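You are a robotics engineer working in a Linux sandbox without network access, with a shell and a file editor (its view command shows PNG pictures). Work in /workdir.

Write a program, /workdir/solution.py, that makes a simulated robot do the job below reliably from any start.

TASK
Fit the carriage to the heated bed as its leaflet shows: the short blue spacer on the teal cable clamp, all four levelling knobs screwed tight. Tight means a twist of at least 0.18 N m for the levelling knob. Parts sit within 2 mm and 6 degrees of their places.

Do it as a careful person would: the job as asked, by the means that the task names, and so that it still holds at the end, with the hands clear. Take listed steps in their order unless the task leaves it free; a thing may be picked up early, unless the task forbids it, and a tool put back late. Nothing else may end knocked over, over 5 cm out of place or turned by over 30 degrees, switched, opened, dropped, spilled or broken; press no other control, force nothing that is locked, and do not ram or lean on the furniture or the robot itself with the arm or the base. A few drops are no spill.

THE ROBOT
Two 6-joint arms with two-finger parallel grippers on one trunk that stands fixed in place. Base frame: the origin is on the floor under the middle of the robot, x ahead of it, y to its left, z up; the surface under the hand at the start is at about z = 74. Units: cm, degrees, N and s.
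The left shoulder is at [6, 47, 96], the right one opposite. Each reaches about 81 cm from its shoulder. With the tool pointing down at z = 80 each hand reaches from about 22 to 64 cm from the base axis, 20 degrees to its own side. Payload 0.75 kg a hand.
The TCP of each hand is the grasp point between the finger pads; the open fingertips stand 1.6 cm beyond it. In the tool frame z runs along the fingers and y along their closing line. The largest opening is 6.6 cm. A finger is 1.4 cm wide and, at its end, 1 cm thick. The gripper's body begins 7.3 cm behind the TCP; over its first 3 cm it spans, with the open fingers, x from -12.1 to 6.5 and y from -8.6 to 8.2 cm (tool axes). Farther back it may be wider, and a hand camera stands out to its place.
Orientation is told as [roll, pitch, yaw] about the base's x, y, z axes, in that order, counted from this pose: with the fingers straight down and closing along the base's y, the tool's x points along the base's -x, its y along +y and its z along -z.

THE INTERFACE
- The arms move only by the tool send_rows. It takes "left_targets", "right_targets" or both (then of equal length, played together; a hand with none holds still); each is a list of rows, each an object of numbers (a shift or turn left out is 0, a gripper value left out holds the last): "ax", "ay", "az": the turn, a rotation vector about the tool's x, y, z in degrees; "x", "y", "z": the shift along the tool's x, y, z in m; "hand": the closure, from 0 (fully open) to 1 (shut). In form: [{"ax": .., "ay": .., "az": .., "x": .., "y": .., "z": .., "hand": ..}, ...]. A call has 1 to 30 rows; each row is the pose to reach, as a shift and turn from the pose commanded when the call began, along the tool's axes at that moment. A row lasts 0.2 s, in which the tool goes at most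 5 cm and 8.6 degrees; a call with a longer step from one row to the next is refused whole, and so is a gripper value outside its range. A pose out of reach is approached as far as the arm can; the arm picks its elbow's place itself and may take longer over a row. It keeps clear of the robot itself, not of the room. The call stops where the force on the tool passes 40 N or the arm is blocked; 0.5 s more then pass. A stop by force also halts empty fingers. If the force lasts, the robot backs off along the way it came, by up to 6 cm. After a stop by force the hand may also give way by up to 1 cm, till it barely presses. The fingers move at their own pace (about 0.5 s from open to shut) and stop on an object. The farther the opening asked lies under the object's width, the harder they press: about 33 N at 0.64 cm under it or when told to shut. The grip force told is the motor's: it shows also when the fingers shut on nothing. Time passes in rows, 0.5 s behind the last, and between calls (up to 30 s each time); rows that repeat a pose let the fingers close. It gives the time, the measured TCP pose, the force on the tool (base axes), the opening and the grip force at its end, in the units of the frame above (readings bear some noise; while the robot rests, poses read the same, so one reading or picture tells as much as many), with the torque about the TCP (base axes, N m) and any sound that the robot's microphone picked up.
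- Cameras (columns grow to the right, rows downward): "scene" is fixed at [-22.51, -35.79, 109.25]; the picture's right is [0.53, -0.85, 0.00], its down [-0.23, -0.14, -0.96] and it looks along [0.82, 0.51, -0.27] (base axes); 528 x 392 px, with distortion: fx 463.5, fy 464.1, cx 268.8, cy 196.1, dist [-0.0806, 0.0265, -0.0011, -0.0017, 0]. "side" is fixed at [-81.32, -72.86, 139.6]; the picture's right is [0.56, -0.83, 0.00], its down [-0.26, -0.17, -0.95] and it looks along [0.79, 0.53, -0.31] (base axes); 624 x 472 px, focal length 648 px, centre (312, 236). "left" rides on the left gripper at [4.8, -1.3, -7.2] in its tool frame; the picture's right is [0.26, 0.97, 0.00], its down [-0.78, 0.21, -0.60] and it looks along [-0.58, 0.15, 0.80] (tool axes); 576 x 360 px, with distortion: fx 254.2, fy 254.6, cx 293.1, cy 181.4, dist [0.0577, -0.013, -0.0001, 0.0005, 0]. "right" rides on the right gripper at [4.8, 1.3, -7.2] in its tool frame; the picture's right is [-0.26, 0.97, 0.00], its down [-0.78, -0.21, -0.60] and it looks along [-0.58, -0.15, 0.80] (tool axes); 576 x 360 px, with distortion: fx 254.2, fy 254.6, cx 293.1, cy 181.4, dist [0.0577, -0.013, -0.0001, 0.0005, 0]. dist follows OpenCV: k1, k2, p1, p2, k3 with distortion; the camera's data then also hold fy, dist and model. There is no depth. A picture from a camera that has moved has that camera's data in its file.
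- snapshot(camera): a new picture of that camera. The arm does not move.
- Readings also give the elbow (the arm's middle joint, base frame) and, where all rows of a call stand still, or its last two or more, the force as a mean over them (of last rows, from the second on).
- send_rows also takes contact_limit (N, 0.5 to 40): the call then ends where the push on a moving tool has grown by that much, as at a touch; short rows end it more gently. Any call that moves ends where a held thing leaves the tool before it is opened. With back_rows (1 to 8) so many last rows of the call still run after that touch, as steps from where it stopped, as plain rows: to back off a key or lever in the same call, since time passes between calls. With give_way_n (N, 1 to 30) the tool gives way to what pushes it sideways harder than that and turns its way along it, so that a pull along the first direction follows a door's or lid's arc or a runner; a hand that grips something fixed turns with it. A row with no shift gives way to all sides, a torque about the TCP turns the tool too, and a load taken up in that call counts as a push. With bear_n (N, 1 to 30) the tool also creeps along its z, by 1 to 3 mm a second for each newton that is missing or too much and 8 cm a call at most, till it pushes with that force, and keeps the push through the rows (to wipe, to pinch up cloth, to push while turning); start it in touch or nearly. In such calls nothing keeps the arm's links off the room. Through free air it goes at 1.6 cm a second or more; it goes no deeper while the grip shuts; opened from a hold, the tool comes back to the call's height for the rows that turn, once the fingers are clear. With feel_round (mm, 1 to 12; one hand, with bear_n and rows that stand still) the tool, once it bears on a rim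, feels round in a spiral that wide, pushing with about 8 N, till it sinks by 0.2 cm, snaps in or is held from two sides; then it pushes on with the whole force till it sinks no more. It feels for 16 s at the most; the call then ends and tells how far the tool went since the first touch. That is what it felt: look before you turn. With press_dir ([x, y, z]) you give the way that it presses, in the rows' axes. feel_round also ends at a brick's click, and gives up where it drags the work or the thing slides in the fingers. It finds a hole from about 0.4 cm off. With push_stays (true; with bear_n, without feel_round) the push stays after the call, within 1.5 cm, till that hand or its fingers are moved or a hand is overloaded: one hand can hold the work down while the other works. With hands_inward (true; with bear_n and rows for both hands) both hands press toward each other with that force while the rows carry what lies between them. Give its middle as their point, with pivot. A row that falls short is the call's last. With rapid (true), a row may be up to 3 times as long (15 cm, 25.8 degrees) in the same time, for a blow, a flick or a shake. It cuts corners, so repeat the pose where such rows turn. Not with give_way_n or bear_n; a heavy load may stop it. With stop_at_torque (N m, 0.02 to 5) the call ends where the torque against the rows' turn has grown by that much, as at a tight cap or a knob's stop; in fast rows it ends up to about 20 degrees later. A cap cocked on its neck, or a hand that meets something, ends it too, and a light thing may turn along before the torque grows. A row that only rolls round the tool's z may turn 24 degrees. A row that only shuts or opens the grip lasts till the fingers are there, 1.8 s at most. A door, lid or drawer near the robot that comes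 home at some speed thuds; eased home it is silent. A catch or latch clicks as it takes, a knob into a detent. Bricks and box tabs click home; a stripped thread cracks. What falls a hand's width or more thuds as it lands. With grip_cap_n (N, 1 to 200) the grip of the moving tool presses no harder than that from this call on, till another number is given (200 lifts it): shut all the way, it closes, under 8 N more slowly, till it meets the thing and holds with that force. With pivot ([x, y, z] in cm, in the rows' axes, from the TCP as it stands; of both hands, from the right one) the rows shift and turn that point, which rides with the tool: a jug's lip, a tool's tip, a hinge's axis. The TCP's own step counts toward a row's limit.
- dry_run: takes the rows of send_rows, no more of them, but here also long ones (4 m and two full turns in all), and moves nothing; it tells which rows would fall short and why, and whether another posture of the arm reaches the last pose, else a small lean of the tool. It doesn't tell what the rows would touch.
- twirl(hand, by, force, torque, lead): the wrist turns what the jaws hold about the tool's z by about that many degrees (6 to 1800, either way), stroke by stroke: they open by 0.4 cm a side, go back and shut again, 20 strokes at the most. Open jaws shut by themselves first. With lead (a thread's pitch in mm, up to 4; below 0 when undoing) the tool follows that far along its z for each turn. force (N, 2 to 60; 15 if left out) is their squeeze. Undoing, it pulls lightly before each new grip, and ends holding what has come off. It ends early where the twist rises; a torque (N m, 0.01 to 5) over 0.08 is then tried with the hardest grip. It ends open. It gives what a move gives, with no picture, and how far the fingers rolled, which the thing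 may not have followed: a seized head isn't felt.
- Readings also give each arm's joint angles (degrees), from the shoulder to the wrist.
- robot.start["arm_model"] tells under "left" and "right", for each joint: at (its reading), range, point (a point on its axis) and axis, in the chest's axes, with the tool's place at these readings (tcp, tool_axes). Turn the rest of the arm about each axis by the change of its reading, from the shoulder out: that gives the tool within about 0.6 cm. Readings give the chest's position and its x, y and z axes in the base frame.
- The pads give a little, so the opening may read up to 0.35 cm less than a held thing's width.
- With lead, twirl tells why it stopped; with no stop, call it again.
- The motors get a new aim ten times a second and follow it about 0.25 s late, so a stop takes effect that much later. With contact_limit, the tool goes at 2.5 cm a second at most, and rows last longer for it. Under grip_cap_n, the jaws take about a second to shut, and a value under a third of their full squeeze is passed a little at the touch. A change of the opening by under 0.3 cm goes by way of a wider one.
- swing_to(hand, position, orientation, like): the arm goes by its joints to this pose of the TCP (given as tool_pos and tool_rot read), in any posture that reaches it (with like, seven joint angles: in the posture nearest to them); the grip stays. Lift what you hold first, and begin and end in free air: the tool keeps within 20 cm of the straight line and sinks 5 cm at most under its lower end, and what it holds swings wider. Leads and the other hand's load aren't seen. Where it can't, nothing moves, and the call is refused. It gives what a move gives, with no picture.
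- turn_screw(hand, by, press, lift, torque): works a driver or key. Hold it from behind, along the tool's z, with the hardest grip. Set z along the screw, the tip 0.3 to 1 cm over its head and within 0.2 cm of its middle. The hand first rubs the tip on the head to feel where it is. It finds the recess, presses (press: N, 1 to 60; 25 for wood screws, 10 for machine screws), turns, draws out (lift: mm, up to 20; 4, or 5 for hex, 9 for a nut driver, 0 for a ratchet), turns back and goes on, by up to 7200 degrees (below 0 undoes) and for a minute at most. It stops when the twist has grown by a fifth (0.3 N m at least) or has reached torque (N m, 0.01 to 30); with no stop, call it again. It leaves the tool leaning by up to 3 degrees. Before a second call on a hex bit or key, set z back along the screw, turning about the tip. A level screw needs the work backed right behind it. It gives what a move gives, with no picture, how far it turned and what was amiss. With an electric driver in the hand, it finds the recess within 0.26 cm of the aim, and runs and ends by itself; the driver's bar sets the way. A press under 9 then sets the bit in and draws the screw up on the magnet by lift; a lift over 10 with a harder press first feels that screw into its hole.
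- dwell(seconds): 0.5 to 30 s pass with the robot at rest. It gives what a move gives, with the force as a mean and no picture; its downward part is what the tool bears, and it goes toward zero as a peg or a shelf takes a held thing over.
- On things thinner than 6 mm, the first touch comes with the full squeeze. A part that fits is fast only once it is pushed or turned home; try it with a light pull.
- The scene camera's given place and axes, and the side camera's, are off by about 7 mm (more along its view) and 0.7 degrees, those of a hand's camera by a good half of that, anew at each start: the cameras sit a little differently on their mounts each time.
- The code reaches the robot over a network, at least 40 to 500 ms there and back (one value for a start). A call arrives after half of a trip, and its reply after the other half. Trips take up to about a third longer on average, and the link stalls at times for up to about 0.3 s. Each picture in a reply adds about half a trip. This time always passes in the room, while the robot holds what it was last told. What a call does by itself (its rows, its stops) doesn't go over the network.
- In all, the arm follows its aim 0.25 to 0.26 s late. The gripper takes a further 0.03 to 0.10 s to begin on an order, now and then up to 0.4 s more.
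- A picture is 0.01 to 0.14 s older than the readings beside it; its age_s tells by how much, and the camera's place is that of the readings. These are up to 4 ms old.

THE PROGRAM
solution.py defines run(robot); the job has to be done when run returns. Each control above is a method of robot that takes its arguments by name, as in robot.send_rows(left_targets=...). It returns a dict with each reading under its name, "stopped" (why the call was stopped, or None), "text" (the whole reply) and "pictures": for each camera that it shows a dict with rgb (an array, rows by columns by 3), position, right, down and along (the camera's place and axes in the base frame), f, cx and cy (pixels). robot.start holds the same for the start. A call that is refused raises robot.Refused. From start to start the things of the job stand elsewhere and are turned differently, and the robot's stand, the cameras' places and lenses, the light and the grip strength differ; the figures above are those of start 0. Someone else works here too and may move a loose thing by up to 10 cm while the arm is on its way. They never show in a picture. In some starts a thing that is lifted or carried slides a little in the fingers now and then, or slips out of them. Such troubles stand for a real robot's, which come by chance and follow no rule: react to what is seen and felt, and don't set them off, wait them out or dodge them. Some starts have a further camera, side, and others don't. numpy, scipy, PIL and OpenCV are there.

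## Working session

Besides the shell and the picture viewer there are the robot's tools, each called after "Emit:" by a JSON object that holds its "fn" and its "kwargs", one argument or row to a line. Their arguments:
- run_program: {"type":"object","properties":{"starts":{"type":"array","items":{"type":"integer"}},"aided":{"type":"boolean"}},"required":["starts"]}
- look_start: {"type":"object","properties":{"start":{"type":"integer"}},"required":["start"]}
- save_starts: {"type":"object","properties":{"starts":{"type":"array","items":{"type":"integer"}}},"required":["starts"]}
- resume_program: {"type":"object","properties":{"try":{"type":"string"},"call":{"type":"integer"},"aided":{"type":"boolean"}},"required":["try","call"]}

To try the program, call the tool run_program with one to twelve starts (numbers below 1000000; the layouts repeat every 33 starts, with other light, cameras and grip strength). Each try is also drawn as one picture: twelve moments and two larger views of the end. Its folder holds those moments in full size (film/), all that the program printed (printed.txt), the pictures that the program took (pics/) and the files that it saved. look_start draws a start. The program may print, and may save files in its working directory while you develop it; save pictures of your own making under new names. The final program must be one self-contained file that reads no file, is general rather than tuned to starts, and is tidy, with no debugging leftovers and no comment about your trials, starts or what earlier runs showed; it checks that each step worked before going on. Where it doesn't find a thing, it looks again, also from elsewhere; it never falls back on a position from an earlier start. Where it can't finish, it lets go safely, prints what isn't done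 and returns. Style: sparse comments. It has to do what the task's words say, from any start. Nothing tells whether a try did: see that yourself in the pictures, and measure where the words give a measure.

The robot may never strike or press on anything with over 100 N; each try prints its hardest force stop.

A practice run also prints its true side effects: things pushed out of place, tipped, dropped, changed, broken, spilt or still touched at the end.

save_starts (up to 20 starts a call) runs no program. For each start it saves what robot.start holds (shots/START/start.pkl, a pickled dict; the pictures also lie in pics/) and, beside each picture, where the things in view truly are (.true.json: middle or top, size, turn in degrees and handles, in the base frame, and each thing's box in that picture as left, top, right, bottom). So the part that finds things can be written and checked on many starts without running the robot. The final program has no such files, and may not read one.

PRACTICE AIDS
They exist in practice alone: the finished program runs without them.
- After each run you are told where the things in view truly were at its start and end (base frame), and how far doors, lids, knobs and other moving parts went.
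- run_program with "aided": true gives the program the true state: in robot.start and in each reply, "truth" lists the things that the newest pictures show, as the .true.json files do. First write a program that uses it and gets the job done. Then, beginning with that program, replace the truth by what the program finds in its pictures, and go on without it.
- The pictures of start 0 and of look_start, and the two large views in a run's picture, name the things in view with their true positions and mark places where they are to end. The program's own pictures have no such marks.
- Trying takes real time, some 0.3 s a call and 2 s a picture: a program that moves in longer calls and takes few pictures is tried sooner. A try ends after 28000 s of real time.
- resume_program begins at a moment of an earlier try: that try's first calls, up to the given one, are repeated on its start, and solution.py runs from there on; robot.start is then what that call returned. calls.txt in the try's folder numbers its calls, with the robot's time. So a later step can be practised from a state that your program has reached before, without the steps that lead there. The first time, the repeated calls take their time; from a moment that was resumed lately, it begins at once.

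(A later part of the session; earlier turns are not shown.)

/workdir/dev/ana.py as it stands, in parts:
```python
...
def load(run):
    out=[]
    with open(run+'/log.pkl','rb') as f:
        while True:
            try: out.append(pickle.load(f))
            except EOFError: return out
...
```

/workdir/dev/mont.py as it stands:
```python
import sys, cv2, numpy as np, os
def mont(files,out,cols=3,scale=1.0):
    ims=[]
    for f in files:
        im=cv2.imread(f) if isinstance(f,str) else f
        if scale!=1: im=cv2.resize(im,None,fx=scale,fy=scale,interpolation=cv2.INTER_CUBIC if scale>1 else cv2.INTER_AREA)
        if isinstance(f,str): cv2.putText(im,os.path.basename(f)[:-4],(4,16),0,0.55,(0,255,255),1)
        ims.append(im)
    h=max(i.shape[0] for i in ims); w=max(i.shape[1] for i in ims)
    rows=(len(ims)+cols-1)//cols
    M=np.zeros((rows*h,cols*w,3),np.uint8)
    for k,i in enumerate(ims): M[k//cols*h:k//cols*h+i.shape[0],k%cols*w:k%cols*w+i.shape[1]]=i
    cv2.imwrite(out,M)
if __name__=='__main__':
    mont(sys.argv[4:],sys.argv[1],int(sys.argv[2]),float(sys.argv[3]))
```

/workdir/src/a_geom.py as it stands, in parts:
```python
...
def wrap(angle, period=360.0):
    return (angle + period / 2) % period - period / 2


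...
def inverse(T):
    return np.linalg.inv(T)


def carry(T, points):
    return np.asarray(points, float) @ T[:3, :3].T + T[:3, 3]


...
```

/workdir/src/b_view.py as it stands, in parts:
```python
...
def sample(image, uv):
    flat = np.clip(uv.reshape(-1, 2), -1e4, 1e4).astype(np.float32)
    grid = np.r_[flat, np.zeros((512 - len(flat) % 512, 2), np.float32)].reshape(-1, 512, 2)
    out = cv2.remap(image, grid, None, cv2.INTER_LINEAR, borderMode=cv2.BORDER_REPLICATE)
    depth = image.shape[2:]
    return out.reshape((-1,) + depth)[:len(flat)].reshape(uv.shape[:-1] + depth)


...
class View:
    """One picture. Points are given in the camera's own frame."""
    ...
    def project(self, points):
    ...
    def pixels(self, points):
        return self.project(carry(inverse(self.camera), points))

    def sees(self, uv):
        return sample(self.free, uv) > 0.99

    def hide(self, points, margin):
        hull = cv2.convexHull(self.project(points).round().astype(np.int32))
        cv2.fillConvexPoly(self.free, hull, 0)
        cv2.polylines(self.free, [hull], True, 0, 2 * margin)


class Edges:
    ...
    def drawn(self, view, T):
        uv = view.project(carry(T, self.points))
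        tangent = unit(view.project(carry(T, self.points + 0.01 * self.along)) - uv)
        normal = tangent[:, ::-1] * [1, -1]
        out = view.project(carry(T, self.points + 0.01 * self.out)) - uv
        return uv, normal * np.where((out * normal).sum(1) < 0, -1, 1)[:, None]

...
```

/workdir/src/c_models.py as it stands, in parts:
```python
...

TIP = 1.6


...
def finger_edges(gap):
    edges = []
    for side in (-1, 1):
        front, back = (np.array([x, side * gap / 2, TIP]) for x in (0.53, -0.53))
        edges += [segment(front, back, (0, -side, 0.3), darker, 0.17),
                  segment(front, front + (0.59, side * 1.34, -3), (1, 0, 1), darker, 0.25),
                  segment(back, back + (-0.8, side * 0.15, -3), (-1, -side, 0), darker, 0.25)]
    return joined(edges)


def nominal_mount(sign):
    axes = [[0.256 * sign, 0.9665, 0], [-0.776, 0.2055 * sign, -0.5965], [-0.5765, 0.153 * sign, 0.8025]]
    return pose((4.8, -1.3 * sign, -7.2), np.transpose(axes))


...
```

```bash
cd /workdir; cat > tmp/c.py <<'E'
import sys; sys.path.insert(0,'dev')
from ana import load, shots, Kin, q6, rpy2R, mont
import pickle, json, collections
exec(''.join(open('src/'+f).read() for f in ('a_geom.py','b_view.py','c_models.py')))
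np.set_printoptions(suppress=True,precision=2,linewidth=200)
St=collections.defaultdict(list); boards=[]
for s in range(33):
    d=pickle.load(open(f'shots/{s}/start.pkl','rb'))
    for c in ('left','right'):
        v=View(d['pictures'][c]); th=json.load(open(f'shots/{s}/pics/000_{c}.true.json'))['things']
        b=[t for t in json.load(open(f'shots/{s}/pics/000_scene.true.json'))['things'] if t['name']=='heated bed'][0]['centre']
        g=np.array([[b[0]+x,b[1]+y,74.8] for x in np.arange(-10,15,1.) for y in (-13,-12,12,13,14,15,20,22,24)]); uv=v.pixels(g); col=sample(v.rgb,uv)[v.sees(uv)]
        col=col[(col.sum(1)>220)&(col[:,0]>col[:,2]*1.1)]
        if len(col)<20: continue
        m=np.median(col,0); boards.append(m); gains=np.array([160,145,118])/m; I=v.rgb*gains
        for t in th:
            x0,y0,x1,y1=t['box']; P=I[max(y0,0):y1,max(x0,0):x1].reshape(-1,3)
            if len(P)<60: continue
            sat=(P.max(1)-P.min(1))/(P.max(1)+10)
            if t['name'] in ('levelling knob','tall spacer','short spacer'):
                P=P[sat>0.45]
                if len(P)<20: continue
                hsv=cv2.cvtColor((P/255).astype(np.float32)[None],cv2.COLOR_RGB2HSV)[0]; h=wrap(hsv[:,0]) if t['name']!='short spacer' else hsv[:,0]
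                St[t['name']].append(np.r_[np.percentile(h,[15,50,85]),np.percentile(hsv[:,1],[15,50,85]),np.percentile(hsv[:,2],[15,50,85])])
            if t['name']=='heated bed':
                hsv=cv2.cvtColor((P/255).astype(np.float32)[None],cv2.COLOR_RGB2HSV)[0]
                for nm,a,b2 in (('patch',22,38),('yellow',42,65),('teal',150,195)):
                    k=(hsv[:,0]>a)&(hsv[:,0]<b2)&(sat>.38)&(hsv[:,2]>.4)
                    if k.sum()>30: St[nm].append(np.r_[np.percentile(hsv[k,0],[15,50,85]),np.percentile(hsv[k,1],[15,50,85]),np.percentile(hsv[k,2],[15,50,85])])
boards=np.array(boards); print(len(boards),np.percentile(boards,[0,50,100],axis=0),np.percentile(boards/boards[:,1:2],[0,50,100],axis=0))
for k,v in St.items(): print(k,len(v)); print(np.percentile(v,[2,50,98],axis=0))
for s in range(33):
    for c in ('scene','side','left','right'):
        for t in json.load(open(f'shots/{s}/pics/000_{c}.true.json'))['things']:
            if 'leaflet' in t['name'] and c=='scene': print(s,t)
E
python3 tmp/c.py
```

```text
Traceback (most recent call last):
  File "/workdir/tmp/c.py", line 17, in <module>
    x0,y0,x1,y1=t['box']; P=I[max(y0,0):y1,max(x0,0):x1].reshape(-1,3)
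                ~^^^^^^^
KeyError: 'box'
```

```bash
cd /workdir; sed -i "s/        for t in th:/        for t in [t for t in th if 'box' in t]:/" tmp/c.py; python3 tmp/c.py; grep -l leaflet shots/*/pics/*.true.json | xargs -I{} python3 -c "
import json,sys
print('{}',[ (t['centre'],t['yaw']) for t in json.load(open('{}'))['things'] if 'leaflet' in t['name']])"
```

```text
65 [[110.38  93.75  76.14]
 [155.35 141.06 120.03]
 [202.62 187.7  164.17]] [[1.   1.   0.79]
 [1.11 1.   0.85]
 [1.19 1.   0.93]]
tall spacer 101
[[16.78 18.42 19.26  0.54  0.64  0.73  0.32  0.5   0.65]
 [18.91 20.4  21.72  0.59  0.71  0.82  0.48  0.74  0.94]
 [20.64 24.38 25.55  0.65  0.78  0.88  0.66  0.98  1.11]]
short spacer 26
[[207.07 208.18 209.97   0.5    0.54   0.61   0.23   0.37   0.47]
 [209.88 210.59 211.53   0.53   0.58   0.67   0.42   0.69   0.79]
 [211.11 212.06 213.03   0.57   0.61   0.73   0.7    0.94   0.99]]
levelling knob 139
[[ 3.52  4.    6.02  0.55  0.6   0.62  0.27  0.43  0.55]
 [ 4.19  4.82  9.19  0.63  0.71  0.73  0.55  0.82  0.87]
 [ 5.71  6.8  11.74  0.7   0.75  0.79  0.85  1.06  1.07]]
patch 51
[[27.   28.49 28.85  0.42  0.44  0.46  0.52  0.77  0.78]
 [28.87 29.53 30.07  0.46  0.54  0.57  0.77  0.89  0.91]
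 [31.93 34.55 35.2   0.64  0.72  0.81  1.    1.05  1.08]]
yellow 22
[[45.4  47.35 48.17  0.46  0.54  0.63  0.52  0.77  0.8 ]
 [47.09 49.76 51.4   0.53  0.66  0.74  0.57  0.91  0.97]
 [49.79 55.57 57.55  0.59  0.72  0.79  0.66  1.09  1.15]]
teal 30
[[170.47 171.64 172.59   0.41   0.42   0.44   0.45   0.49   0.53]
 [173.46 174.38 175.09   0.44   0.48   0.51   0.53   0.6    0.64]
 [174.71 175.88 176.76   0.47   0.53   0.56   0.63   0.74   0.78]]
6 {'name': 'heated bed leaflet', 'centre': [75.8, -3.3, 87.3], 'size': [42.0, 19.3, 26.5], 'yaw': -87.0, 'tilt': 0, 'foot_top_z': [74.0, 100.5], 'box': [367, 77, 539, 315]}
7 {'name': 'heated bed leaflet', 'centre': [73.7, -0.2, 87.3], 'size': [42.0, 19.3, 26.5], 'yaw': -89.0, 'tilt': 0, 'foot_top_z': [74.0, 100.5], 'box': [322, 158, 540, 401]}
21 {'name': 'heated bed leaflet', 'centre': [76.8, 10.3, 87.3], 'size': [42.0, 19.3, 26.5], 'yaw': -88.0, 'tilt': 0, 'foot_top_z': [74.0, 100.5], 'box': [357, 66, 508, 272]}
22 {'name': 'heated bed leaflet', 'centre': [77.2, 3.5, 87.3], 'size': [42.0, 19.3, 26.5], 'yaw': -74.0, 'tilt': 0, 'foot_top_z': [74.0, 100.5], 'box': [307, 91, 433, 224]}
27 {'name': 'heated bed leaflet', 'centre': [77.6, 3.2, 87.3], 'size': [42.0, 19.3, 26.5], 'yaw': -91.0, 'tilt': 0, 'foot_top_z': [74.0, 100.5], 'box': [252, -9, 469, 184]}
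shots/21/pics/000_left.true.json [([76.8, 10.3, 87.3], -88.0)]
shots/21/pics/000_right.true.json [([76.8, 10.3, 87.3], -88.0)]
shots/21/pics/000_scene.true.json [([76.8, 10.3, 87.3], -88.0)]
shots/21/pics/000_side.true.json [([76.8, 10.3, 87.3], -88.0)]
shots/22/pics/000_left.true.json [([77.2, 3.5, 87.3], -74.0)]
shots/22/pics/000_right.true.json [([77.2, 3.5, 87.3], -74.0)]
shots/22/pics/000_scene.true.json [([77.2, 3.5, 87.3], -74.0)]
shots/22/pics/000_side.true.json [([77.2, 3.5, 87.3], -74.0)]
shots/27/pics/000_left.true.json [([77.6, 3.2, 87.3], -91.0)]
shots/27/pics/000_right.true.json [([77.6, 3.2, 87.3], -91.0)]
shots/27/pics/000_scene.true.json [([77.6, 3.2, 87.3], -91.0)]
shots/27/pics/000_side.true.json [([77.6, 3.2, 87.3], -91.0)]
shots/6/pics/000_left.true.json [([75.8, -3.3, 87.3], -87.0)]
shots/6/pics/000_right.true.json [([75.8, -3.3, 87.3], -87.0)]
shots/6/pics/000_scene.true.json [([75.8, -3.3, 87.3], -87.0)]
shots/6/pics/000_side.true.json [([75.8, -3.3, 87.3], -87.0)]
shots/7/pics/000_left.true.json [([73.7, -0.2, 87.3], -89.0)]
shots/7/pics/000_right.true.json [([73.7, -0.2, 87.3], -89.0)]
shots/7/pics/000_scene.true.json [([73.7, -0.2, 87.3], -89.0)]
shots/7/pics/000_side.true.json [([73.7, -0.2, 87.3], -89.0)]
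```

```bash
cd /workdir; python3 - <<'E'
s=open('src/c_models.py').read()
s=s.replace("TIP = 1.6\n","TIP, TIP_X = 1.6, 0.39\n").replace("np.array([x, side * gap / 2, TIP]) for x in (0.53, -0.53)","np.array([TIP_X + x, side * gap / 2, TIP]) for x in (0.53, -0.53)")
s=s.replace('''def nominal_mount(sign):''','''def finger_hulls(gap):
    point = [(x, 0, TIP) for x in (-0.14, 0.92)] + [(x, y, -3.9) for x in (-1.7, 2.0) for y in (0, 2.5)]
    root = [(x, y, z) for x, z in ((2.45, -3.4), (-2.2, -3.4), (2.9, -6.0), (-2.2, -7.0)) for y in (0.0, 2.6)]
    return [(np.array(part) + (0, gap / 2, 0)) * (1, side, 1) for part in (point, root) for side in (-1, 1)]


def nominal_mount(sign):''')
open('src/c_models.py','w').write(s)
E
cat > tmp/c.py <<'E'
import sys; sys.path.insert(0,'dev')
from ana import load, shots, Kin, q6, rpy2R, mont
import pickle, json, collections
exec(''.join(open('src/'+f).read() for f in ('a_geom.py','b_view.py','c_models.py')))
P='runs/003_start0/pics/'; ims=[]
for f,g in (('018',0),('020',1.61),('026',6.58)):
    p=json.load(open(P+f+'_left.json')); p['rgb']=cv2.imread(P+f+'_left.png'); v=View(p)
    M=nominal_mount(1); M[:3,3]+=[-.7+.39,.31,-.35]
    for h in finger_hulls(g): v.hide(carry(inverse(M),h),3)
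    im=p['rgb'].copy(); im[v.free==0,2]+=60; ims.append(im)
for s in (4,16,7):
    p=pickle.load(open(f'shots/{s}/start.pkl','rb'))['pictures']['left']; v=View(p); M=nominal_mount(1)
    P_=finger_edges(6.6); G=v.rgb.mean(2); uv,n=P_.drawn(v,inverse(M)); gr=np.stack(np.meshgrid(*[np.arange(-1.2,1.21,.1)]*3),-1).reshape(-1,3)
    U=v.project(carry(inverse(M),P_.points[None]-gr[:,None])); M[:3,3]+=gr[np.clip(sample(G,U+2.5*n)-sample(G,U-2.5*n),-10,30).mean(1).argmax()]
    for h in finger_hulls(6.6): v.hide(carry(inverse(M),h),3)
    im=p['rgb'][:,:,::-1].copy(); im[v.free==0,2]+=60; ims.append(im)
mont(ims,'tmp/m.png',3)
E
python3 tmp/c.py
```

```text
(no output)
```

View /workdir/tmp/m.png

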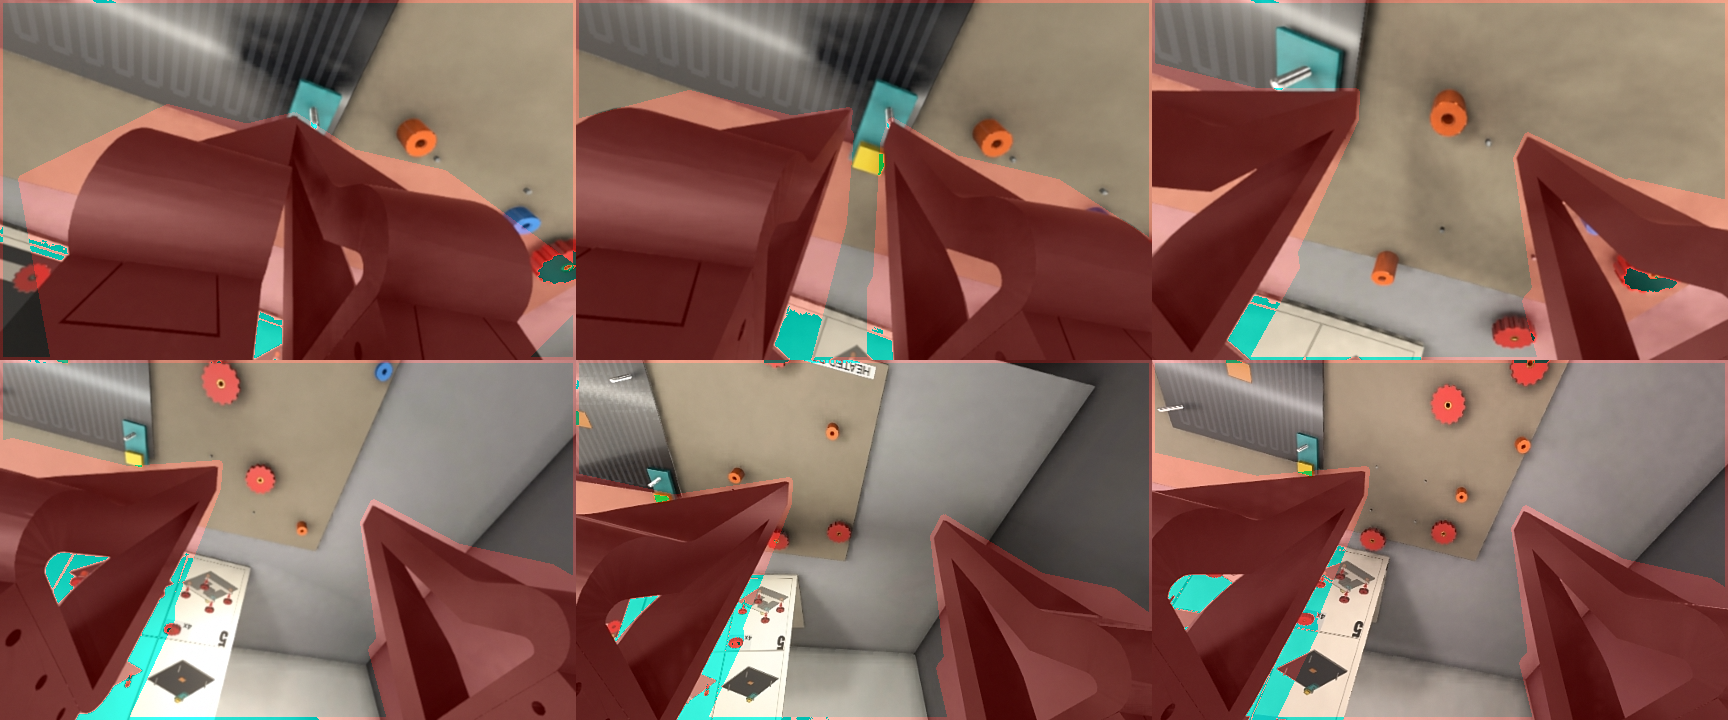

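```bash
cd /workdir; ls; ls src dev runs; cat src/a_geom.py; cat src/b_view.py; cat src/c_models.py
```

```text
dev
pics
runs
shots
solution.py
src
start0
tmp
dev:
ana.py
lib0.py
mont.py

runs:
003_start0
004_start0
005_start0

src:
a_geom.py
b_view.py
c_models.py
"""Fit the carriage to the heated bed: spacers, carriage, levelling knobs.

Lengths are in cm. Poses are 4x4 matrices; a twist is a shift followed by a
rotation vector in radians. The heated bed is the yardstick: each picture of it
refines both its place and the joint errors of the arm that took the picture.
"""
import cv2
import numpy as np
from scipy.spatial.transform import Rotation

DEG = np.pi / 180
UP = np.array([0.0, 0.0, 1.0])
TOOL_DOWN = np.diag([-1.0, 1.0, -1.0])


# ---------------------------------------------------------------- geometry

def norm(v):
    return np.linalg.norm(v, axis=-1)


def unit(v):
    v = np.asarray(v, float)
    return v / np.maximum(norm(v), 1e-9)[..., None]


def wrap(angle, period=360.0):
    return (angle + period / 2) % period - period / 2


def heading(v):
    return np.arctan2(v[1], v[0]) / DEG


def level(angle):
    return np.array([np.cos(angle * DEG), np.sin(angle * DEG), 0.0])


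def turn(axis, degrees):
    return Rotation.from_rotvec(unit(axis) * degrees * DEG).as_matrix()


def swing(a, b):
    """The smallest rotation that takes direction a to direction b."""
    return turn(np.cross(a, b), between(a, b))


def between(a, b):
    return np.arctan2(norm(np.cross(a, b)), np.dot(a, b)) / DEG


def pose(position=(0, 0, 0), rotation=None):
    T = np.eye(4)
    T[:3, 3] = position
    if rotation is not None:
        u, _, v = np.linalg.svd(rotation)
        T[:3, :3] = u @ v
    return T


def inverse(T):
    return np.linalg.inv(T)


def carry(T, points):
    return np.asarray(points, float) @ T[:3, :3].T + T[:3, 3]


def shifted(T, shift):
    return pose(shift) @ T


def from_twist(x):
    return pose(x[:3], Rotation.from_rotvec(x[3:]).as_matrix())


def to_twist(T):
    return np.r_[T[:3, 3], Rotation.from_matrix(T[:3, :3]).as_rotvec()]


def difference(goal, now):
    """Shift and turn from one pose to another, in base axes."""
    spin = Rotation.from_matrix(goal[:3, :3] @ now[:3, :3].T).as_rotvec()
    return np.r_[goal[:3, 3] - now[:3, 3], spin]


def spread(shift, degrees):
    """Covariance of a twist from its standard deviations."""
    return np.diag(np.r_[np.ones(3) * shift, np.ones(3) * degrees * DEG] ** 2)


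def ramp(x, low, high):
    return np.clip((x - low) / (high - low), 0, 1)


# ---------------------------------------------------------------- pictures

def sample(image, uv):
    flat = np.clip(uv.reshape(-1, 2), -1e4, 1e4).astype(np.float32)
    grid = np.r_[flat, np.zeros((512 - len(flat) % 512, 2), np.float32)].reshape(-1, 512, 2)
    out = cv2.remap(image, grid, None, cv2.INTER_LINEAR, borderMode=cv2.BORDER_REPLICATE)
    depth = image.shape[2:]
    return out.reshape((-1,) + depth)[:len(flat)].reshape(uv.shape[:-1] + depth)


def shares(rgb):
    return np.moveaxis(rgb / (rgb.sum(-1, keepdims=True) + 30), -1, 0)


class View:
    """One picture. Points are given in the camera's own frame."""

    def __init__(self, picture, gains=1.0):
        self.rgb = (picture["rgb"] * np.float32(gains)).astype(np.float32)
        self.shape = self.rgb.shape[:2]
        self.focal = np.array([picture["f"], picture.get("fy", picture["f"])])
        self.centre = np.array([picture["cx"], picture["cy"]])
        self.dist = np.array(picture.get("dist", np.zeros(5)), float)
        axes = np.c_[picture["right"], picture["down"], picture["along"]]
        self.told = pose(picture["position"], axes)
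        self.camera = self.told
        self.free = np.zeros(self.shape, np.float32)
        self.free[3:-3, 3:-3] = 1

    def project(self, points):
        xy = np.clip(points[..., :2] / np.maximum(points[..., 2:], 0.1), -1.6, 1.6)
        x, y = xy[..., 0], xy[..., 1]
        k1, k2, p1, p2, k3 = self.dist
        r = x * x + y * y
        g = 1 + r * (k1 + r * (k2 + r * k3))
        u = x * g + 2 * p1 * x * y + p2 * (r + 2 * x * x)
        v = y * g + 2 * p2 * x * y + p1 * (r + 2 * y * y)
        return np.stack([u, v], -1) * self.focal + self.centre

    def rays(self, uv):
        flat = ((np.reshape(uv, (-1, 2)) - self.centre) / self.focal)[:, None]
        xy = cv2.undistortPoints(flat, np.eye(3), self.dist)[:, 0]
        return np.c_[xy, np.ones(len(xy))]

    def on_level(self, uv, height):
        """Base-frame points where the pixels' rays meet a level plane."""
        rays = self.rays(uv) @ self.camera[:3, :3].T
        eye = self.camera[:3, 3]
        return eye + rays * ((height - eye[2]) / np.minimum(rays[:, 2], -1e-3))[:, None]

    def pixels(self, points):
        return self.project(carry(inverse(self.camera), points))

    def sees(self, uv):
        return sample(self.free, uv) > 0.99

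    def hide(self, points, margin):
        hull = cv2.convexHull(self.project(points).round().astype(np.int32))
        cv2.fillConvexPoly(self.free, hull, 0)
        cv2.polylines(self.free, [hull], True, 0, 2 * margin)


class Edges:
    """Sample points on a thing's edges: place, direction and the way out."""

    def __init__(self, points, along, out, test):
        self.points = np.asarray(points, float)
        self.along = np.broadcast_to(np.asarray(along, float), self.points.shape)
        self.out = np.broadcast_to(np.asarray(out, float), self.points.shape)
        self.test = test

    def only(self, keep):
        return Edges(self.points[keep], self.along[keep], self.out[keep], self.test)

    def drawn(self, view, T):
        uv = view.project(carry(T, self.points))
        tangent = unit(view.project(carry(T, self.points + 0.01 * self.along)) - uv)
        normal = tangent[:, ::-1] * [1, -1]
        out = view.project(carry(T, self.points + 0.01 * self.out)) - uv
        return uv, normal * np.where((out * normal).sum(1) < 0, -1, 1)[:, None]

    def measure(self, view, T, reach):
        """Points in view, the pixels found for them, their normals and which were found."""
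        uv, normal = self.drawn(view, T)
        seen = view.sees(uv)
        uv, normal = uv[seen], normal[seen]
        steps = np.arange(-reach - 3, reach + 3.01, 0.5)
        line = uv[:, None] + steps[:, None] * normal[:, None]
        across = (normal[:, ::-1] * [1, -1])[:, None]
        colour = sum(sample(view.rgb, line + s * across) for s in (-1, 0, 1)) / 3
        slope = norm(colour[:, 7:-5] - colour[:, 5:-7])
        score = slope * self.test(colour[:, 1:-11], colour[:, 11:-1])
        score[:, 1:-1] *= (slope[:, 1:-1] >= slope[:, 2:]) & (slope[:, 1:-1] >= slope[:, :-2])
        score *= np.exp(-0.7 * (steps[6:-6] / reach) ** 2)
        i, k = np.arange(len(uv)), score[:, 1:-1].argmax(1) + 1
        a, b, c = slope[i, k - 1], slope[i, k], slope[i, k + 1]
        offset = steps[k + 6] + 0.25 * np.clip((a - c) / np.minimum(a - 2 * b + c, -1e-6), -1, 1)
        found = uv + offset[:, None] * normal
        return self.points[seen], found, normal, (score[i, k] > 2.5) & view.sees(found)


def segment(a, b, out, test, step):
    a, b = np.array(a, float), np.array(b, float)
    count = max(2, int(norm(b - a) / step))
    share = (np.arange(count)[:, None] + 1) / (count + 1)
    return Edges(a + share * (b - a), unit(b - a), out, test)


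def circle(centre, radius, test, count, inward=False):
    a = (np.arange(count) + 0.5) * 2 * np.pi / count
    out = np.c_[np.cos(a), np.sin(a), 0 * a]
    return Edges(centre + radius * out, np.cross(UP, out), -out if inward else out, test)


def rectangle(x0, x1, y0, y1, z, test, step):
    corners = np.array([[x0, y0, z], [x1, y0, z], [x1, y1, z], [x0, y1, z]], float)
    return joined([segment(a, b, np.cross(unit(b - a), UP), test, step)
                   for a, b in zip(corners, np.roll(corners, -1, 0))])


def joined(edges):
    fields = [np.concatenate([getattr(e, f) for e in edges]) for f in ("points", "along", "out")]
    return Edges(*fields, edges[0].test)


def facing(edges, eye):
    return ((eye - edges.points) * edges.out).sum(1) > 0


def outline(edges, eye, depth):
    """Top edges of a slab, moved to its foot where the side shows."""
    drop = np.outer(facing(edges, eye) * depth, UP)
    return Edges(edges.points - drop, edges.along, edges.out, edges.test)


class Fit:
    """Pose of a thing in one or more views, fitted to the edges of its model.

    `model(eye, reach)` lists the edges to be seen from `eye`; `looks` pairs each
    view with the pose of the working frame in its camera; `doubt` is the
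    covariance of the guess, as a twist in the thing's frame.
    """

    def __init__(self, looks, model, guess, doubt, reaches):
        prior = np.linalg.inv(doubt)
        self.twist = np.zeros(6)
        for reach in reaches:
            marks = []
            for view, frame in looks:
                T = frame @ guess @ from_twist(self.twist)
                found = [e.measure(view, T, reach) for e in model(inverse(T)[:3, 3], reach)]
                marks.append([np.concatenate(field) for field in zip(*found)])
            for _ in range(4):
                rows = [self._linearise(view, frame @ guess, *mark)
                        for (view, frame), mark in zip(looks, marks)]
                slope, error, good = (np.concatenate(field) for field in zip(*rows))
                soft = 0.25 * reach
                weight = good / (1 + (error / soft) ** 2) / max(1.0, soft) ** 2
                total = prior + slope.T @ (slope * weight[:, None])
                self.twist += np.linalg.solve(total, slope.T @ (weight * error) - prior @ self.twist)
        self.pose = guess @ from_twist(self.twist)
        self.doubt = np.linalg.inv(total)
        self.marks = marks
        self.hits = int((good & (np.abs(error) < 1.0)).sum())
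        self.share = self.hits / max(1, len(error))

    def _linearise(self, view, T, points, found, normal, good):
        def across(twist):
            return (view.project(carry(T @ from_twist(twist), points)) * normal).sum(1)

        now = across(self.twist)
        slope = np.stack([across(self.twist + d) - now for d in 1e-4 * np.eye(6)], 1) / 1e-4
        return slope, (found * normal).sum(1) - now, good


# ---------------------------------------------------------------- the fingers

TIP, TIP_X = 1.6, 0.39


def darker(inside, outside):
    return ramp(outside.sum(-1) - inside.sum(-1), 15, 60)


def finger_edges(gap):
    edges = []
    for side in (-1, 1):
        front, back = (np.array([TIP_X + x, side * gap / 2, TIP]) for x in (0.53, -0.53))
        edges += [segment(front, back, (0, -side, 0.3), darker, 0.17),
                  segment(front, front + (0.59, side * 1.34, -3), (1, 0, 1), darker, 0.25),
                  segment(back, back + (-0.8, side * 0.15, -3), (-1, -side, 0), darker, 0.25)]
    return joined(edges)


def finger_hulls(gap):
    point = [(x, 0, TIP) for x in (-0.14, 0.92)] + [(x, y, -3.9) for x in (-1.7, 2.0) for y in (0, 2.5)]
    root = [(x, y, z) for x, z in ((2.45, -3.4), (-2.2, -3.4), (2.9, -6.0), (-2.2, -7.0)) for y in (0.0, 2.6)]
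    return [(np.array(part) + (0, gap / 2, 0)) * (1, side, 1) for part in (point, root) for side in (-1, 1)]


def nominal_mount(sign):
    axes = [[0.256 * sign, 0.9665, 0], [-0.776, 0.2055 * sign, -0.5965], [-0.5765, 0.153 * sign, 0.8025]]
    return pose((4.8, -1.3 * sign, -7.2), np.transpose(axes))


# ---------------------------------------------------------------- the heated bed

PLATE_HALF, PLATE_THICK = 9.0, 0.3
SCREWS = np.array([[6, 7.2, 0], [6, -7.2, 0], [-6, -7.2, 0], [-6, 7.2, 0]])
SCREW_TOP, CLAMP_TOP = 3.05, 0.6
TRACE_PITCH = 0.7231


def plate_test(inside, outside):
    (ri, gi, bi), (ro, go, bo) = shares(inside), shares(outside)
    plain = ramp(np.abs(ri - gi), 0.07, 0.04) * ramp(np.abs(ro - go), 0.1, 0.06)
    return plain * ramp((ro - bo) - (ri - bi), 0.015, 0.045)


def patch_test(inside, outside):
    (ri, _, bi), (ro, _, bo) = shares(inside), shares(outside)
    return ramp((ri - bi) - (ro - bo), 0.04, 0.1) * ramp(ro - bo, 0.15, 0.08)


def clamp_test(inside, outside):
    (ri, gi, _), (ro, go, _) = shares(inside), shares(outside)
    return ramp(gi - ri, 0.04, 0.09) * np.maximum(ramp(go - ro, 0.1, 0.05), darker(outside, inside))


def plug_test(inside, outside):
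    (ri, gi, bi), (ro, go, bo) = shares(inside), shares(outside)
    yellow = ramp(gi - bi, 0.12, 0.2) * ramp(ri - gi, 0.16, 0.1) * ramp(ri - gi, -0.05, -0.02)
    return yellow * np.maximum(ramp(np.minimum(ro, go) - bo, 0.18, 0.12), darker(outside, inside))


class Traces(Edges):
    """The heater's bright tracks, measured by the phase of their pattern."""

    def measure(self, view, T, reach):
        phase = np.linspace(-2 * np.pi, 2 * np.pi, 24, endpoint=False) + np.pi / 12
        step = self.out[:, None] * (phase * TRACE_PITCH / (2 * np.pi))[:, None]
        line = view.project(carry(T, self.points[:, None] + step))
        seen = view.sees(line).all(1) & (norm(line[:, 0] - line[:, -1]) > 13)
        points, out = self.points[seen], self.out[seen]
        strip = points[:, None] + step[seen]
        grey = sum(sample(view.rgb, view.project(carry(T, strip + s * self.along[seen][:, None]))).mean(-1)
                   for s in (-0.2, -0.1, 0, 0.1, 0.2)) / 5
        basis = np.c_[np.cos(phase), np.sin(phase), phase ** 0, phase, phase ** 2]
        terms = grey @ np.linalg.pinv(basis).T
        size, rest = np.hypot(terms[:, 0], terms[:, 1]), (grey - terms @ basis.T).std(1)
        shift = np.arctan2(terms[:, 1], terms[:, 0]) * TRACE_PITCH / (2 * np.pi)
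        found = view.project(carry(T, points + out * shift[:, None]))
        normal = self.only(seen).drawn(view, T)[1]
        return points, found, normal, (size > 1.5) & (size > 1.8 * rest) & (size < 30)


def unhidden(edges, eye, covers):
    """Drops points whose line of sight passes through (height, test) covers."""
    keep = np.ones(len(edges.points), bool)
    for height, covered in covers:
        rise = (height - edges.points[:, 2:]) / np.maximum(eye[2] - edges.points[:, 2:], 0.1)
        keep &= ~(covered((edges.points + rise * (eye - edges.points))[:, :2]) & (rise[:, 0] > 0.01))
    return type(edges)(edges.points[keep], edges.along[keep], edges.out[keep], edges.test)


def box_cover(x0, x1, y0, y1):
    return lambda p: (p[:, 0] > x0) & (p[:, 0] < x1) & (p[:, 1] > y0) & (p[:, 1] < y1)


def disc_cover(centre, radius):
    return lambda p: norm(p - centre[:2]) < radius


def bed_model(covers=()):
    plate = rectangle(-PLATE_HALF, PLATE_HALF, -PLATE_HALF, PLATE_HALF, 0, plate_test, 0.35)
    blocks = [rectangle(-0.9, 0.9, -1.2, 1.2, 0.02, patch_test, 0.25),
              rectangle(4.5, 9.8, 6.0, 8.4, CLAMP_TOP, clamp_test, 0.25),
              rectangle(8.2, 9.8, 6.3, 8.1, 1.4, plug_test, 0.25)]
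    blocks[1] = blocks[1].only(blocks[1].points[:, 0] < 8)
    grid = np.array([[x, -7.595 + k * TRACE_PITCH, 0] for k in range(1, 21) for x in np.arange(-6.4, 7.3, 0.8)])
    grid = grid[(np.abs(grid[:, 0]) > 1.3) | (np.abs(grid[:, 1]) > 2.1)]
    traces = Traces(grid, (1, 0, 0), (0, 1, 0), None)
    clamp = [(z, box_cover(4.2, 10.1, 5.7, 8.7)) for z in (0.2, CLAMP_TOP)]
    covers = list(covers) + [(1.4, box_cover(8, 10, 6.1, 8.3))]

    def model(eye, reach):
        low = [outline(plate, eye, PLATE_THICK)] + [traces] * (reach < 3)
        return [unhidden(e, eye, covers + clamp) for e in low] + [unhidden(e, eye, covers) for e in blocks]

    return model
```

```bash
cd /workdir; cat dev/lib0.py; cat dev/ana.py; cat dev/mont.py; cat solution.py | head -80
```

```text
import numpy as np, cv2, time, pickle
from scipy.spatial.transform import Rotation as Rot
np.set_printoptions(suppress=True,precision=2,linewidth=200)
R0=np.diag([-1.,1.,-1.])
def rpy2R(r): return Rot.from_euler('xyz',r,degrees=True).as_matrix()@R0
def R2rpy(R): return Rot.from_matrix(R@R0).as_euler('xyz',degrees=True)
class Log:
    def __init__(s,robot):
        s.r=robot; s.start=robot.start; s.Refused=robot.Refused; s.f=open('log.pkl','wb'); s.put('start',{},robot.start)
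    def put(s,n,kw,r):
        pickle.dump((n,kw,r),s.f); s.f.flush()
    def __getattr__(s,n):
        def f(**kw):
            r=getattr(s.r,n)(**kw); s.put(n,kw,r); return r
        return f
class Arm:
    def __init__(s,robot,side):
        s.r=robot; s.side=side; s.last=robot.start
        s.cp=np.array(robot.start[side+'_tool_pos']); s.cR=rpy2R(robot.start[side+'_tool_rot'])
    @property
    def p(s): return np.array(s.last[s.side+'_tool_pos'])
    @property
    def R(s): return rpy2R(s.last[s.side+'_tool_rot'])
    def show(s,tag=''):
        l=s.last; ex=[x for x in l['text'].split('\n') if not x.startswith(('left','right','chest','t:'))]
        print(tag,s.side[0],'t',l['t'],'cmd',s.cp.round(2),R2rpy(s.cR).round(1),'got',s.p,l[s.side+'_tool_rot'],'F',l[s.side+'_contact_force'],'T',l[s.side+'_wrist_torque'],'gap',l[s.side+'_finger_gap'],l[s.side+'_gripper_force'],l['stopped'] or '',ex or '')
    def go(s,p,R=None,hand=None,step=3.,astep=8.,hold=0,verbose=True,**kw):
        p=np.array(p,float); R=s.cR if R is None else R
        d=s.cR.T@(p-s.cp); rv=Rot.from_matrix(s.cR.T@R).as_rotvec(degrees=True)
        n=max(1,int(np.ceil(max(np.linalg.norm(d)/step,np.linalg.norm(rv)/astep))))
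        rows=[]
        for i in list(range(1,n+1))+[n]*hold:
            f=i/n
            r=dict(zip(('x','y','z','ax','ay','az'),map(float,np.r_[d*f/100,rv*f])))
            if hand is not None: r['hand']=hand
            rows.append(r)
        s.last=s.r.send_rows(**{s.side+'_targets':rows},**kw)
        s.cp=p; s.cR=R
        if verbose: s.show()
        return s.last
    def snap(s,cam=None):
        return s.r.snapshot(camera=cam or s.side)
import numpy as np, cv2, pickle, sys
from scipy.spatial.transform import Rotation as Rot
np.set_printoptions(suppress=True,precision=2,linewidth=200)
sys.path.insert(0,'/workdir/dev')
from mont import mont
R0=np.diag([-1.,1.,-1.])
def rpy2R(r): return Rot.from_euler('xyz',r,degrees=True).as_matrix()@R0
def R2rpy(R): return Rot.from_matrix(R@R0).as_euler('xyz',degrees=True)
def load(run):
    out=[]
    with open(run+'/log.pkl','rb') as f:
        while True:
            try: out.append(pickle.load(f))
            except EOFError: return out
def shots(run):
    last=None; out=[]
    for i,(n,kw,r) in enumerate(load(run)):
        if 'left_tool_pos' in r: last=r
        if n=='snapshot':
            c=kw['camera']; out.append(dict(i=i,cam=c,pic=r['pictures'][c],read=last,truth=r.get('truth')))
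    return out
def camT(p):
    T=np.eye(4); R=np.c_[p['right'],p['down'],p['along']]; u,_,v=np.linalg.svd(R); T[:3,:3]=u@v; T[:3,3]=p['position']; return T
def proj(p,T,X):
    Y=(np.asarray(X,float)-T[:3,3])@T[:3,:3]
    x=Y[...,0]/Y[...,2]; y=Y[...,1]/Y[...,2]; k1,k2,p1,p2,k3=p.get('dist',np.zeros(5)); r=x*x+y*y; g=1+r*(k1+r*(k2+r*k3))
    return np.stack([p['f']*(x*g+2*p1*x*y+p2*(r+2*x*x))+p['cx'],p.get('fy',p['f'])*(y*g+p1*(r+2*y*y)+2*p2*x*y)+p['cy']],-1)
def ray(p,T,uv):
    K=np.array([[p['f'],0,p['cx']],[0,p.get('fy',p['f']),p['cy']],[0,0,1]])
    n=cv2.undistortPoints(np.asarray(uv,float).reshape(-1,1,2),K,np.asarray(p.get('dist',np.zeros(5)),float)).reshape(-1,2)
    return np.c_[n,np.ones(len(n))]@T[:3,:3].T
def hit(p,T,uv,z):
    d=ray(p,T,uv); return T[:3,3]+d*((z-T[2,3])/d[:,2])[:,None]
def bump(T,x):
    U=T.copy(); U[:3,:3]=Rot.from_rotvec(x[3:6]).as_matrix()@T[:3,:3]; U[:3,3]+=x[:3]; return U
class Kin:
    def __init__(s,start,side):
        m=start['arm_model'][side]; k=[0,1,3,4,5,6]
        s.q0=np.array(m['at'])[k]; s.pt=np.array(m['point'])[k]; s.ax=np.array(m['axis'])[k]; s.ax/=np.linalg.norm(s.ax,axis=1)[:,None]
        s.T0=np.eye(4); u,_,v=np.linalg.svd(np.array(m['tool_axes']).T); s.T0[:3,:3]=u@v; s.T0[:3,3]=m['tcp']
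        s.base=np.array(start['chest position'])
    def fk(s,q,jac=False):
        T=np.eye(4); T[:3,3]=s.base; A=[];P=[]
        for a,p,d in zip(s.ax,s.pt,np.radians(q-s.q0)):
            A.append(T[:3,:3]@a); P.append(T[:3,:3]@p+T[:3,3])
            E=np.eye(4); E[:3,:3]=Rot.from_rotvec(a*d).as_matrix(); E[:3,3]=p-E[:3,:3]@p; T=T@E
        T=T@s.T0
        if not jac: return T
        A=np.array(A); P=np.array(P)
        return T,np.r_[np.cross(A,T[:3,3]-P).T,A.T]
    def ik(s,p,R,q):
        q=np.array(q,float)
        for _ in range(20):
            T,J=s.fk(q,True); e=np.r_[p-T[:3,3],Rot.from_matrix(R@T[:3,:3].T).as_rotvec()]
            q+=np.degrees(np.linalg.solve(J,e))
            if np.abs(e).max()<1e-6: break
        return q
def q6(r,side): return np.array(r[side+'_joint angles'])[[0,1,3,4,5,6]]
def cmds(run,side):
    L=load(run); st=L[0][2]; p=np.array(st[side+'_tool_pos']); R=rpy2R(st[side+'_tool_rot'])
    for n,kw,r in L[1:]:
        if side+'_targets' in kw:
            w=kw[side+'_targets'][-1]; p=p+R@(100*np.array([w.get(k,0) for k in 'xyz'])); R=R@Rot.from_rotvec([w.get(k,0) for k in ('ax','ay','az')],degrees=True).as_matrix()
        yield n,kw,r,p,R
import sys, cv2, numpy as np, os
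def mont(files,out,cols=3,scale=1.0):
    ims=[]
    for f in files:
        im=cv2.imread(f) if isinstance(f,str) else f
        if scale!=1: im=cv2.resize(im,None,fx=scale,fy=scale,interpolation=cv2.INTER_CUBIC if scale>1 else cv2.INTER_AREA)
        if isinstance(f,str): cv2.putText(im,os.path.basename(f)[:-4],(4,16),0,0.55,(0,255,255),1)
        ims.append(im)
    h=max(i.shape[0] for i in ims); w=max(i.shape[1] for i in ims)
    rows=(len(ims)+cols-1)//cols
    M=np.zeros((rows*h,cols*w,3),np.uint8)
    for k,i in enumerate(ims): M[k//cols*h:k//cols*h+i.shape[0],k%cols*w:k%cols*w+i.shape[1]]=i
    cv2.imwrite(out,M)
if __name__=='__main__':
    mont(sys.argv[4:],sys.argv[1],int(sys.argv[2]),float(sys.argv[3]))
import numpy as np, cv2, time, pickle
from scipy.spatial.transform import Rotation as Rot
np.set_printoptions(suppress=True,precision=2,linewidth=200)
R0=np.diag([-1.,1.,-1.])
def rpy2R(r): return Rot.from_euler('xyz',r,degrees=True).as_matrix()@R0
def R2rpy(R): return Rot.from_matrix(R@R0).as_euler('xyz',degrees=True)
class Log:
    def __init__(s,robot):
        s.r=robot; s.start=robot.start; s.Refused=robot.Refused; s.f=open('log.pkl','wb'); s.put('start',{},robot.start)
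    def put(s,n,kw,r):
        pickle.dump((n,kw,r),s.f); s.f.flush()
    def __getattr__(s,n):
        def f(**kw):
            r=getattr(s.r,n)(**kw); s.put(n,kw,r); return r
        return f
class Arm:
    def __init__(s,robot,side):
        s.r=robot; s.side=side; s.last=robot.start
        s.cp=np.array(robot.start[side+'_tool_pos']); s.cR=rpy2R(robot.start[side+'_tool_rot'])
    @property
    def p(s): return np.array(s.last[s.side+'_tool_pos'])
    @property
    def R(s): return rpy2R(s.last[s.side+'_tool_rot'])
    def show(s,tag=''):
        l=s.last; ex=[x for x in l['text'].split('\n') if not x.startswith(('left','right','chest','t:'))]
        print(tag,s.side[0],'t',l['t'],'cmd',s.cp.round(2),R2rpy(s.cR).round(1),'got',s.p,l[s.side+'_tool_rot'],'F',l[s.side+'_contact_force'],'T',l[s.side+'_wrist_torque'],'gap',l[s.side+'_finger_gap'],l[s.side+'_gripper_force'],l['stopped'] or '',ex or '')
    def go(s,p,R=None,hand=None,step=3.,astep=8.,hold=0,verbose=True,**kw):
        p=np.array(p,float); R=s.cR if R is None else R
        d=s.cR.T@(p-s.cp); rv=Rot.from_matrix(s.cR.T@R).as_rotvec(degrees=True)
        n=max(1,int(np.ceil(max(np.linalg.norm(d)/step,np.linalg.norm(rv)/astep))))
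        rows=[]
        for i in list(range(1,n+1))+[n]*hold:
            f=i/n
            r=dict(zip(('x','y','z','ax','ay','az'),map(float,np.r_[d*f/100,rv*f])))
            if hand is not None: r['hand']=hand
            rows.append(r)
        s.last=s.r.send_rows(**{s.side+'_targets':rows},**kw)
        s.cp=p; s.cR=R
        if verbose: s.show()
        return s.last
    def snap(s,cam=None):
        return s.r.snapshot(camera=cam or s.side)
def run(robot):
    robot=Log(robot)
    L=Arm(robot,'left'); Rr=Arm(robot,'right')
    V=False
    Rr.go([33,-25,100],rpy2R([0,0,0]),verbose=V)
    def st(tag,p,**kw):
        L.go(p,verbose=V,**kw); l=L.last
        print(tag,'t%.1f'%l['t'],'cmd',(L.cp-c).round(2),'got',(L.p-c).round(2),l['left_tool_rot'],l['left_contact_force'],l['left_joint angles'])
        L.snap()
    c=np.array([46.,9.,84.])
    L.go(c+[0,0,6],rpy2R([0,0,0]),verbose=V)
    st('arr',c)
    st('hold',c,hold=4)
    L.last=robot.dwell(seconds=3); L.show('dwell')
    for ax in range(3):
        p=c.copy()
        for d in (.1,.1,.1,.2,.2,.3,-.1,-.1,-.1,-.2,-.2,-.3):
            p[ax]+=d; st('xyz'[ax],p)
```

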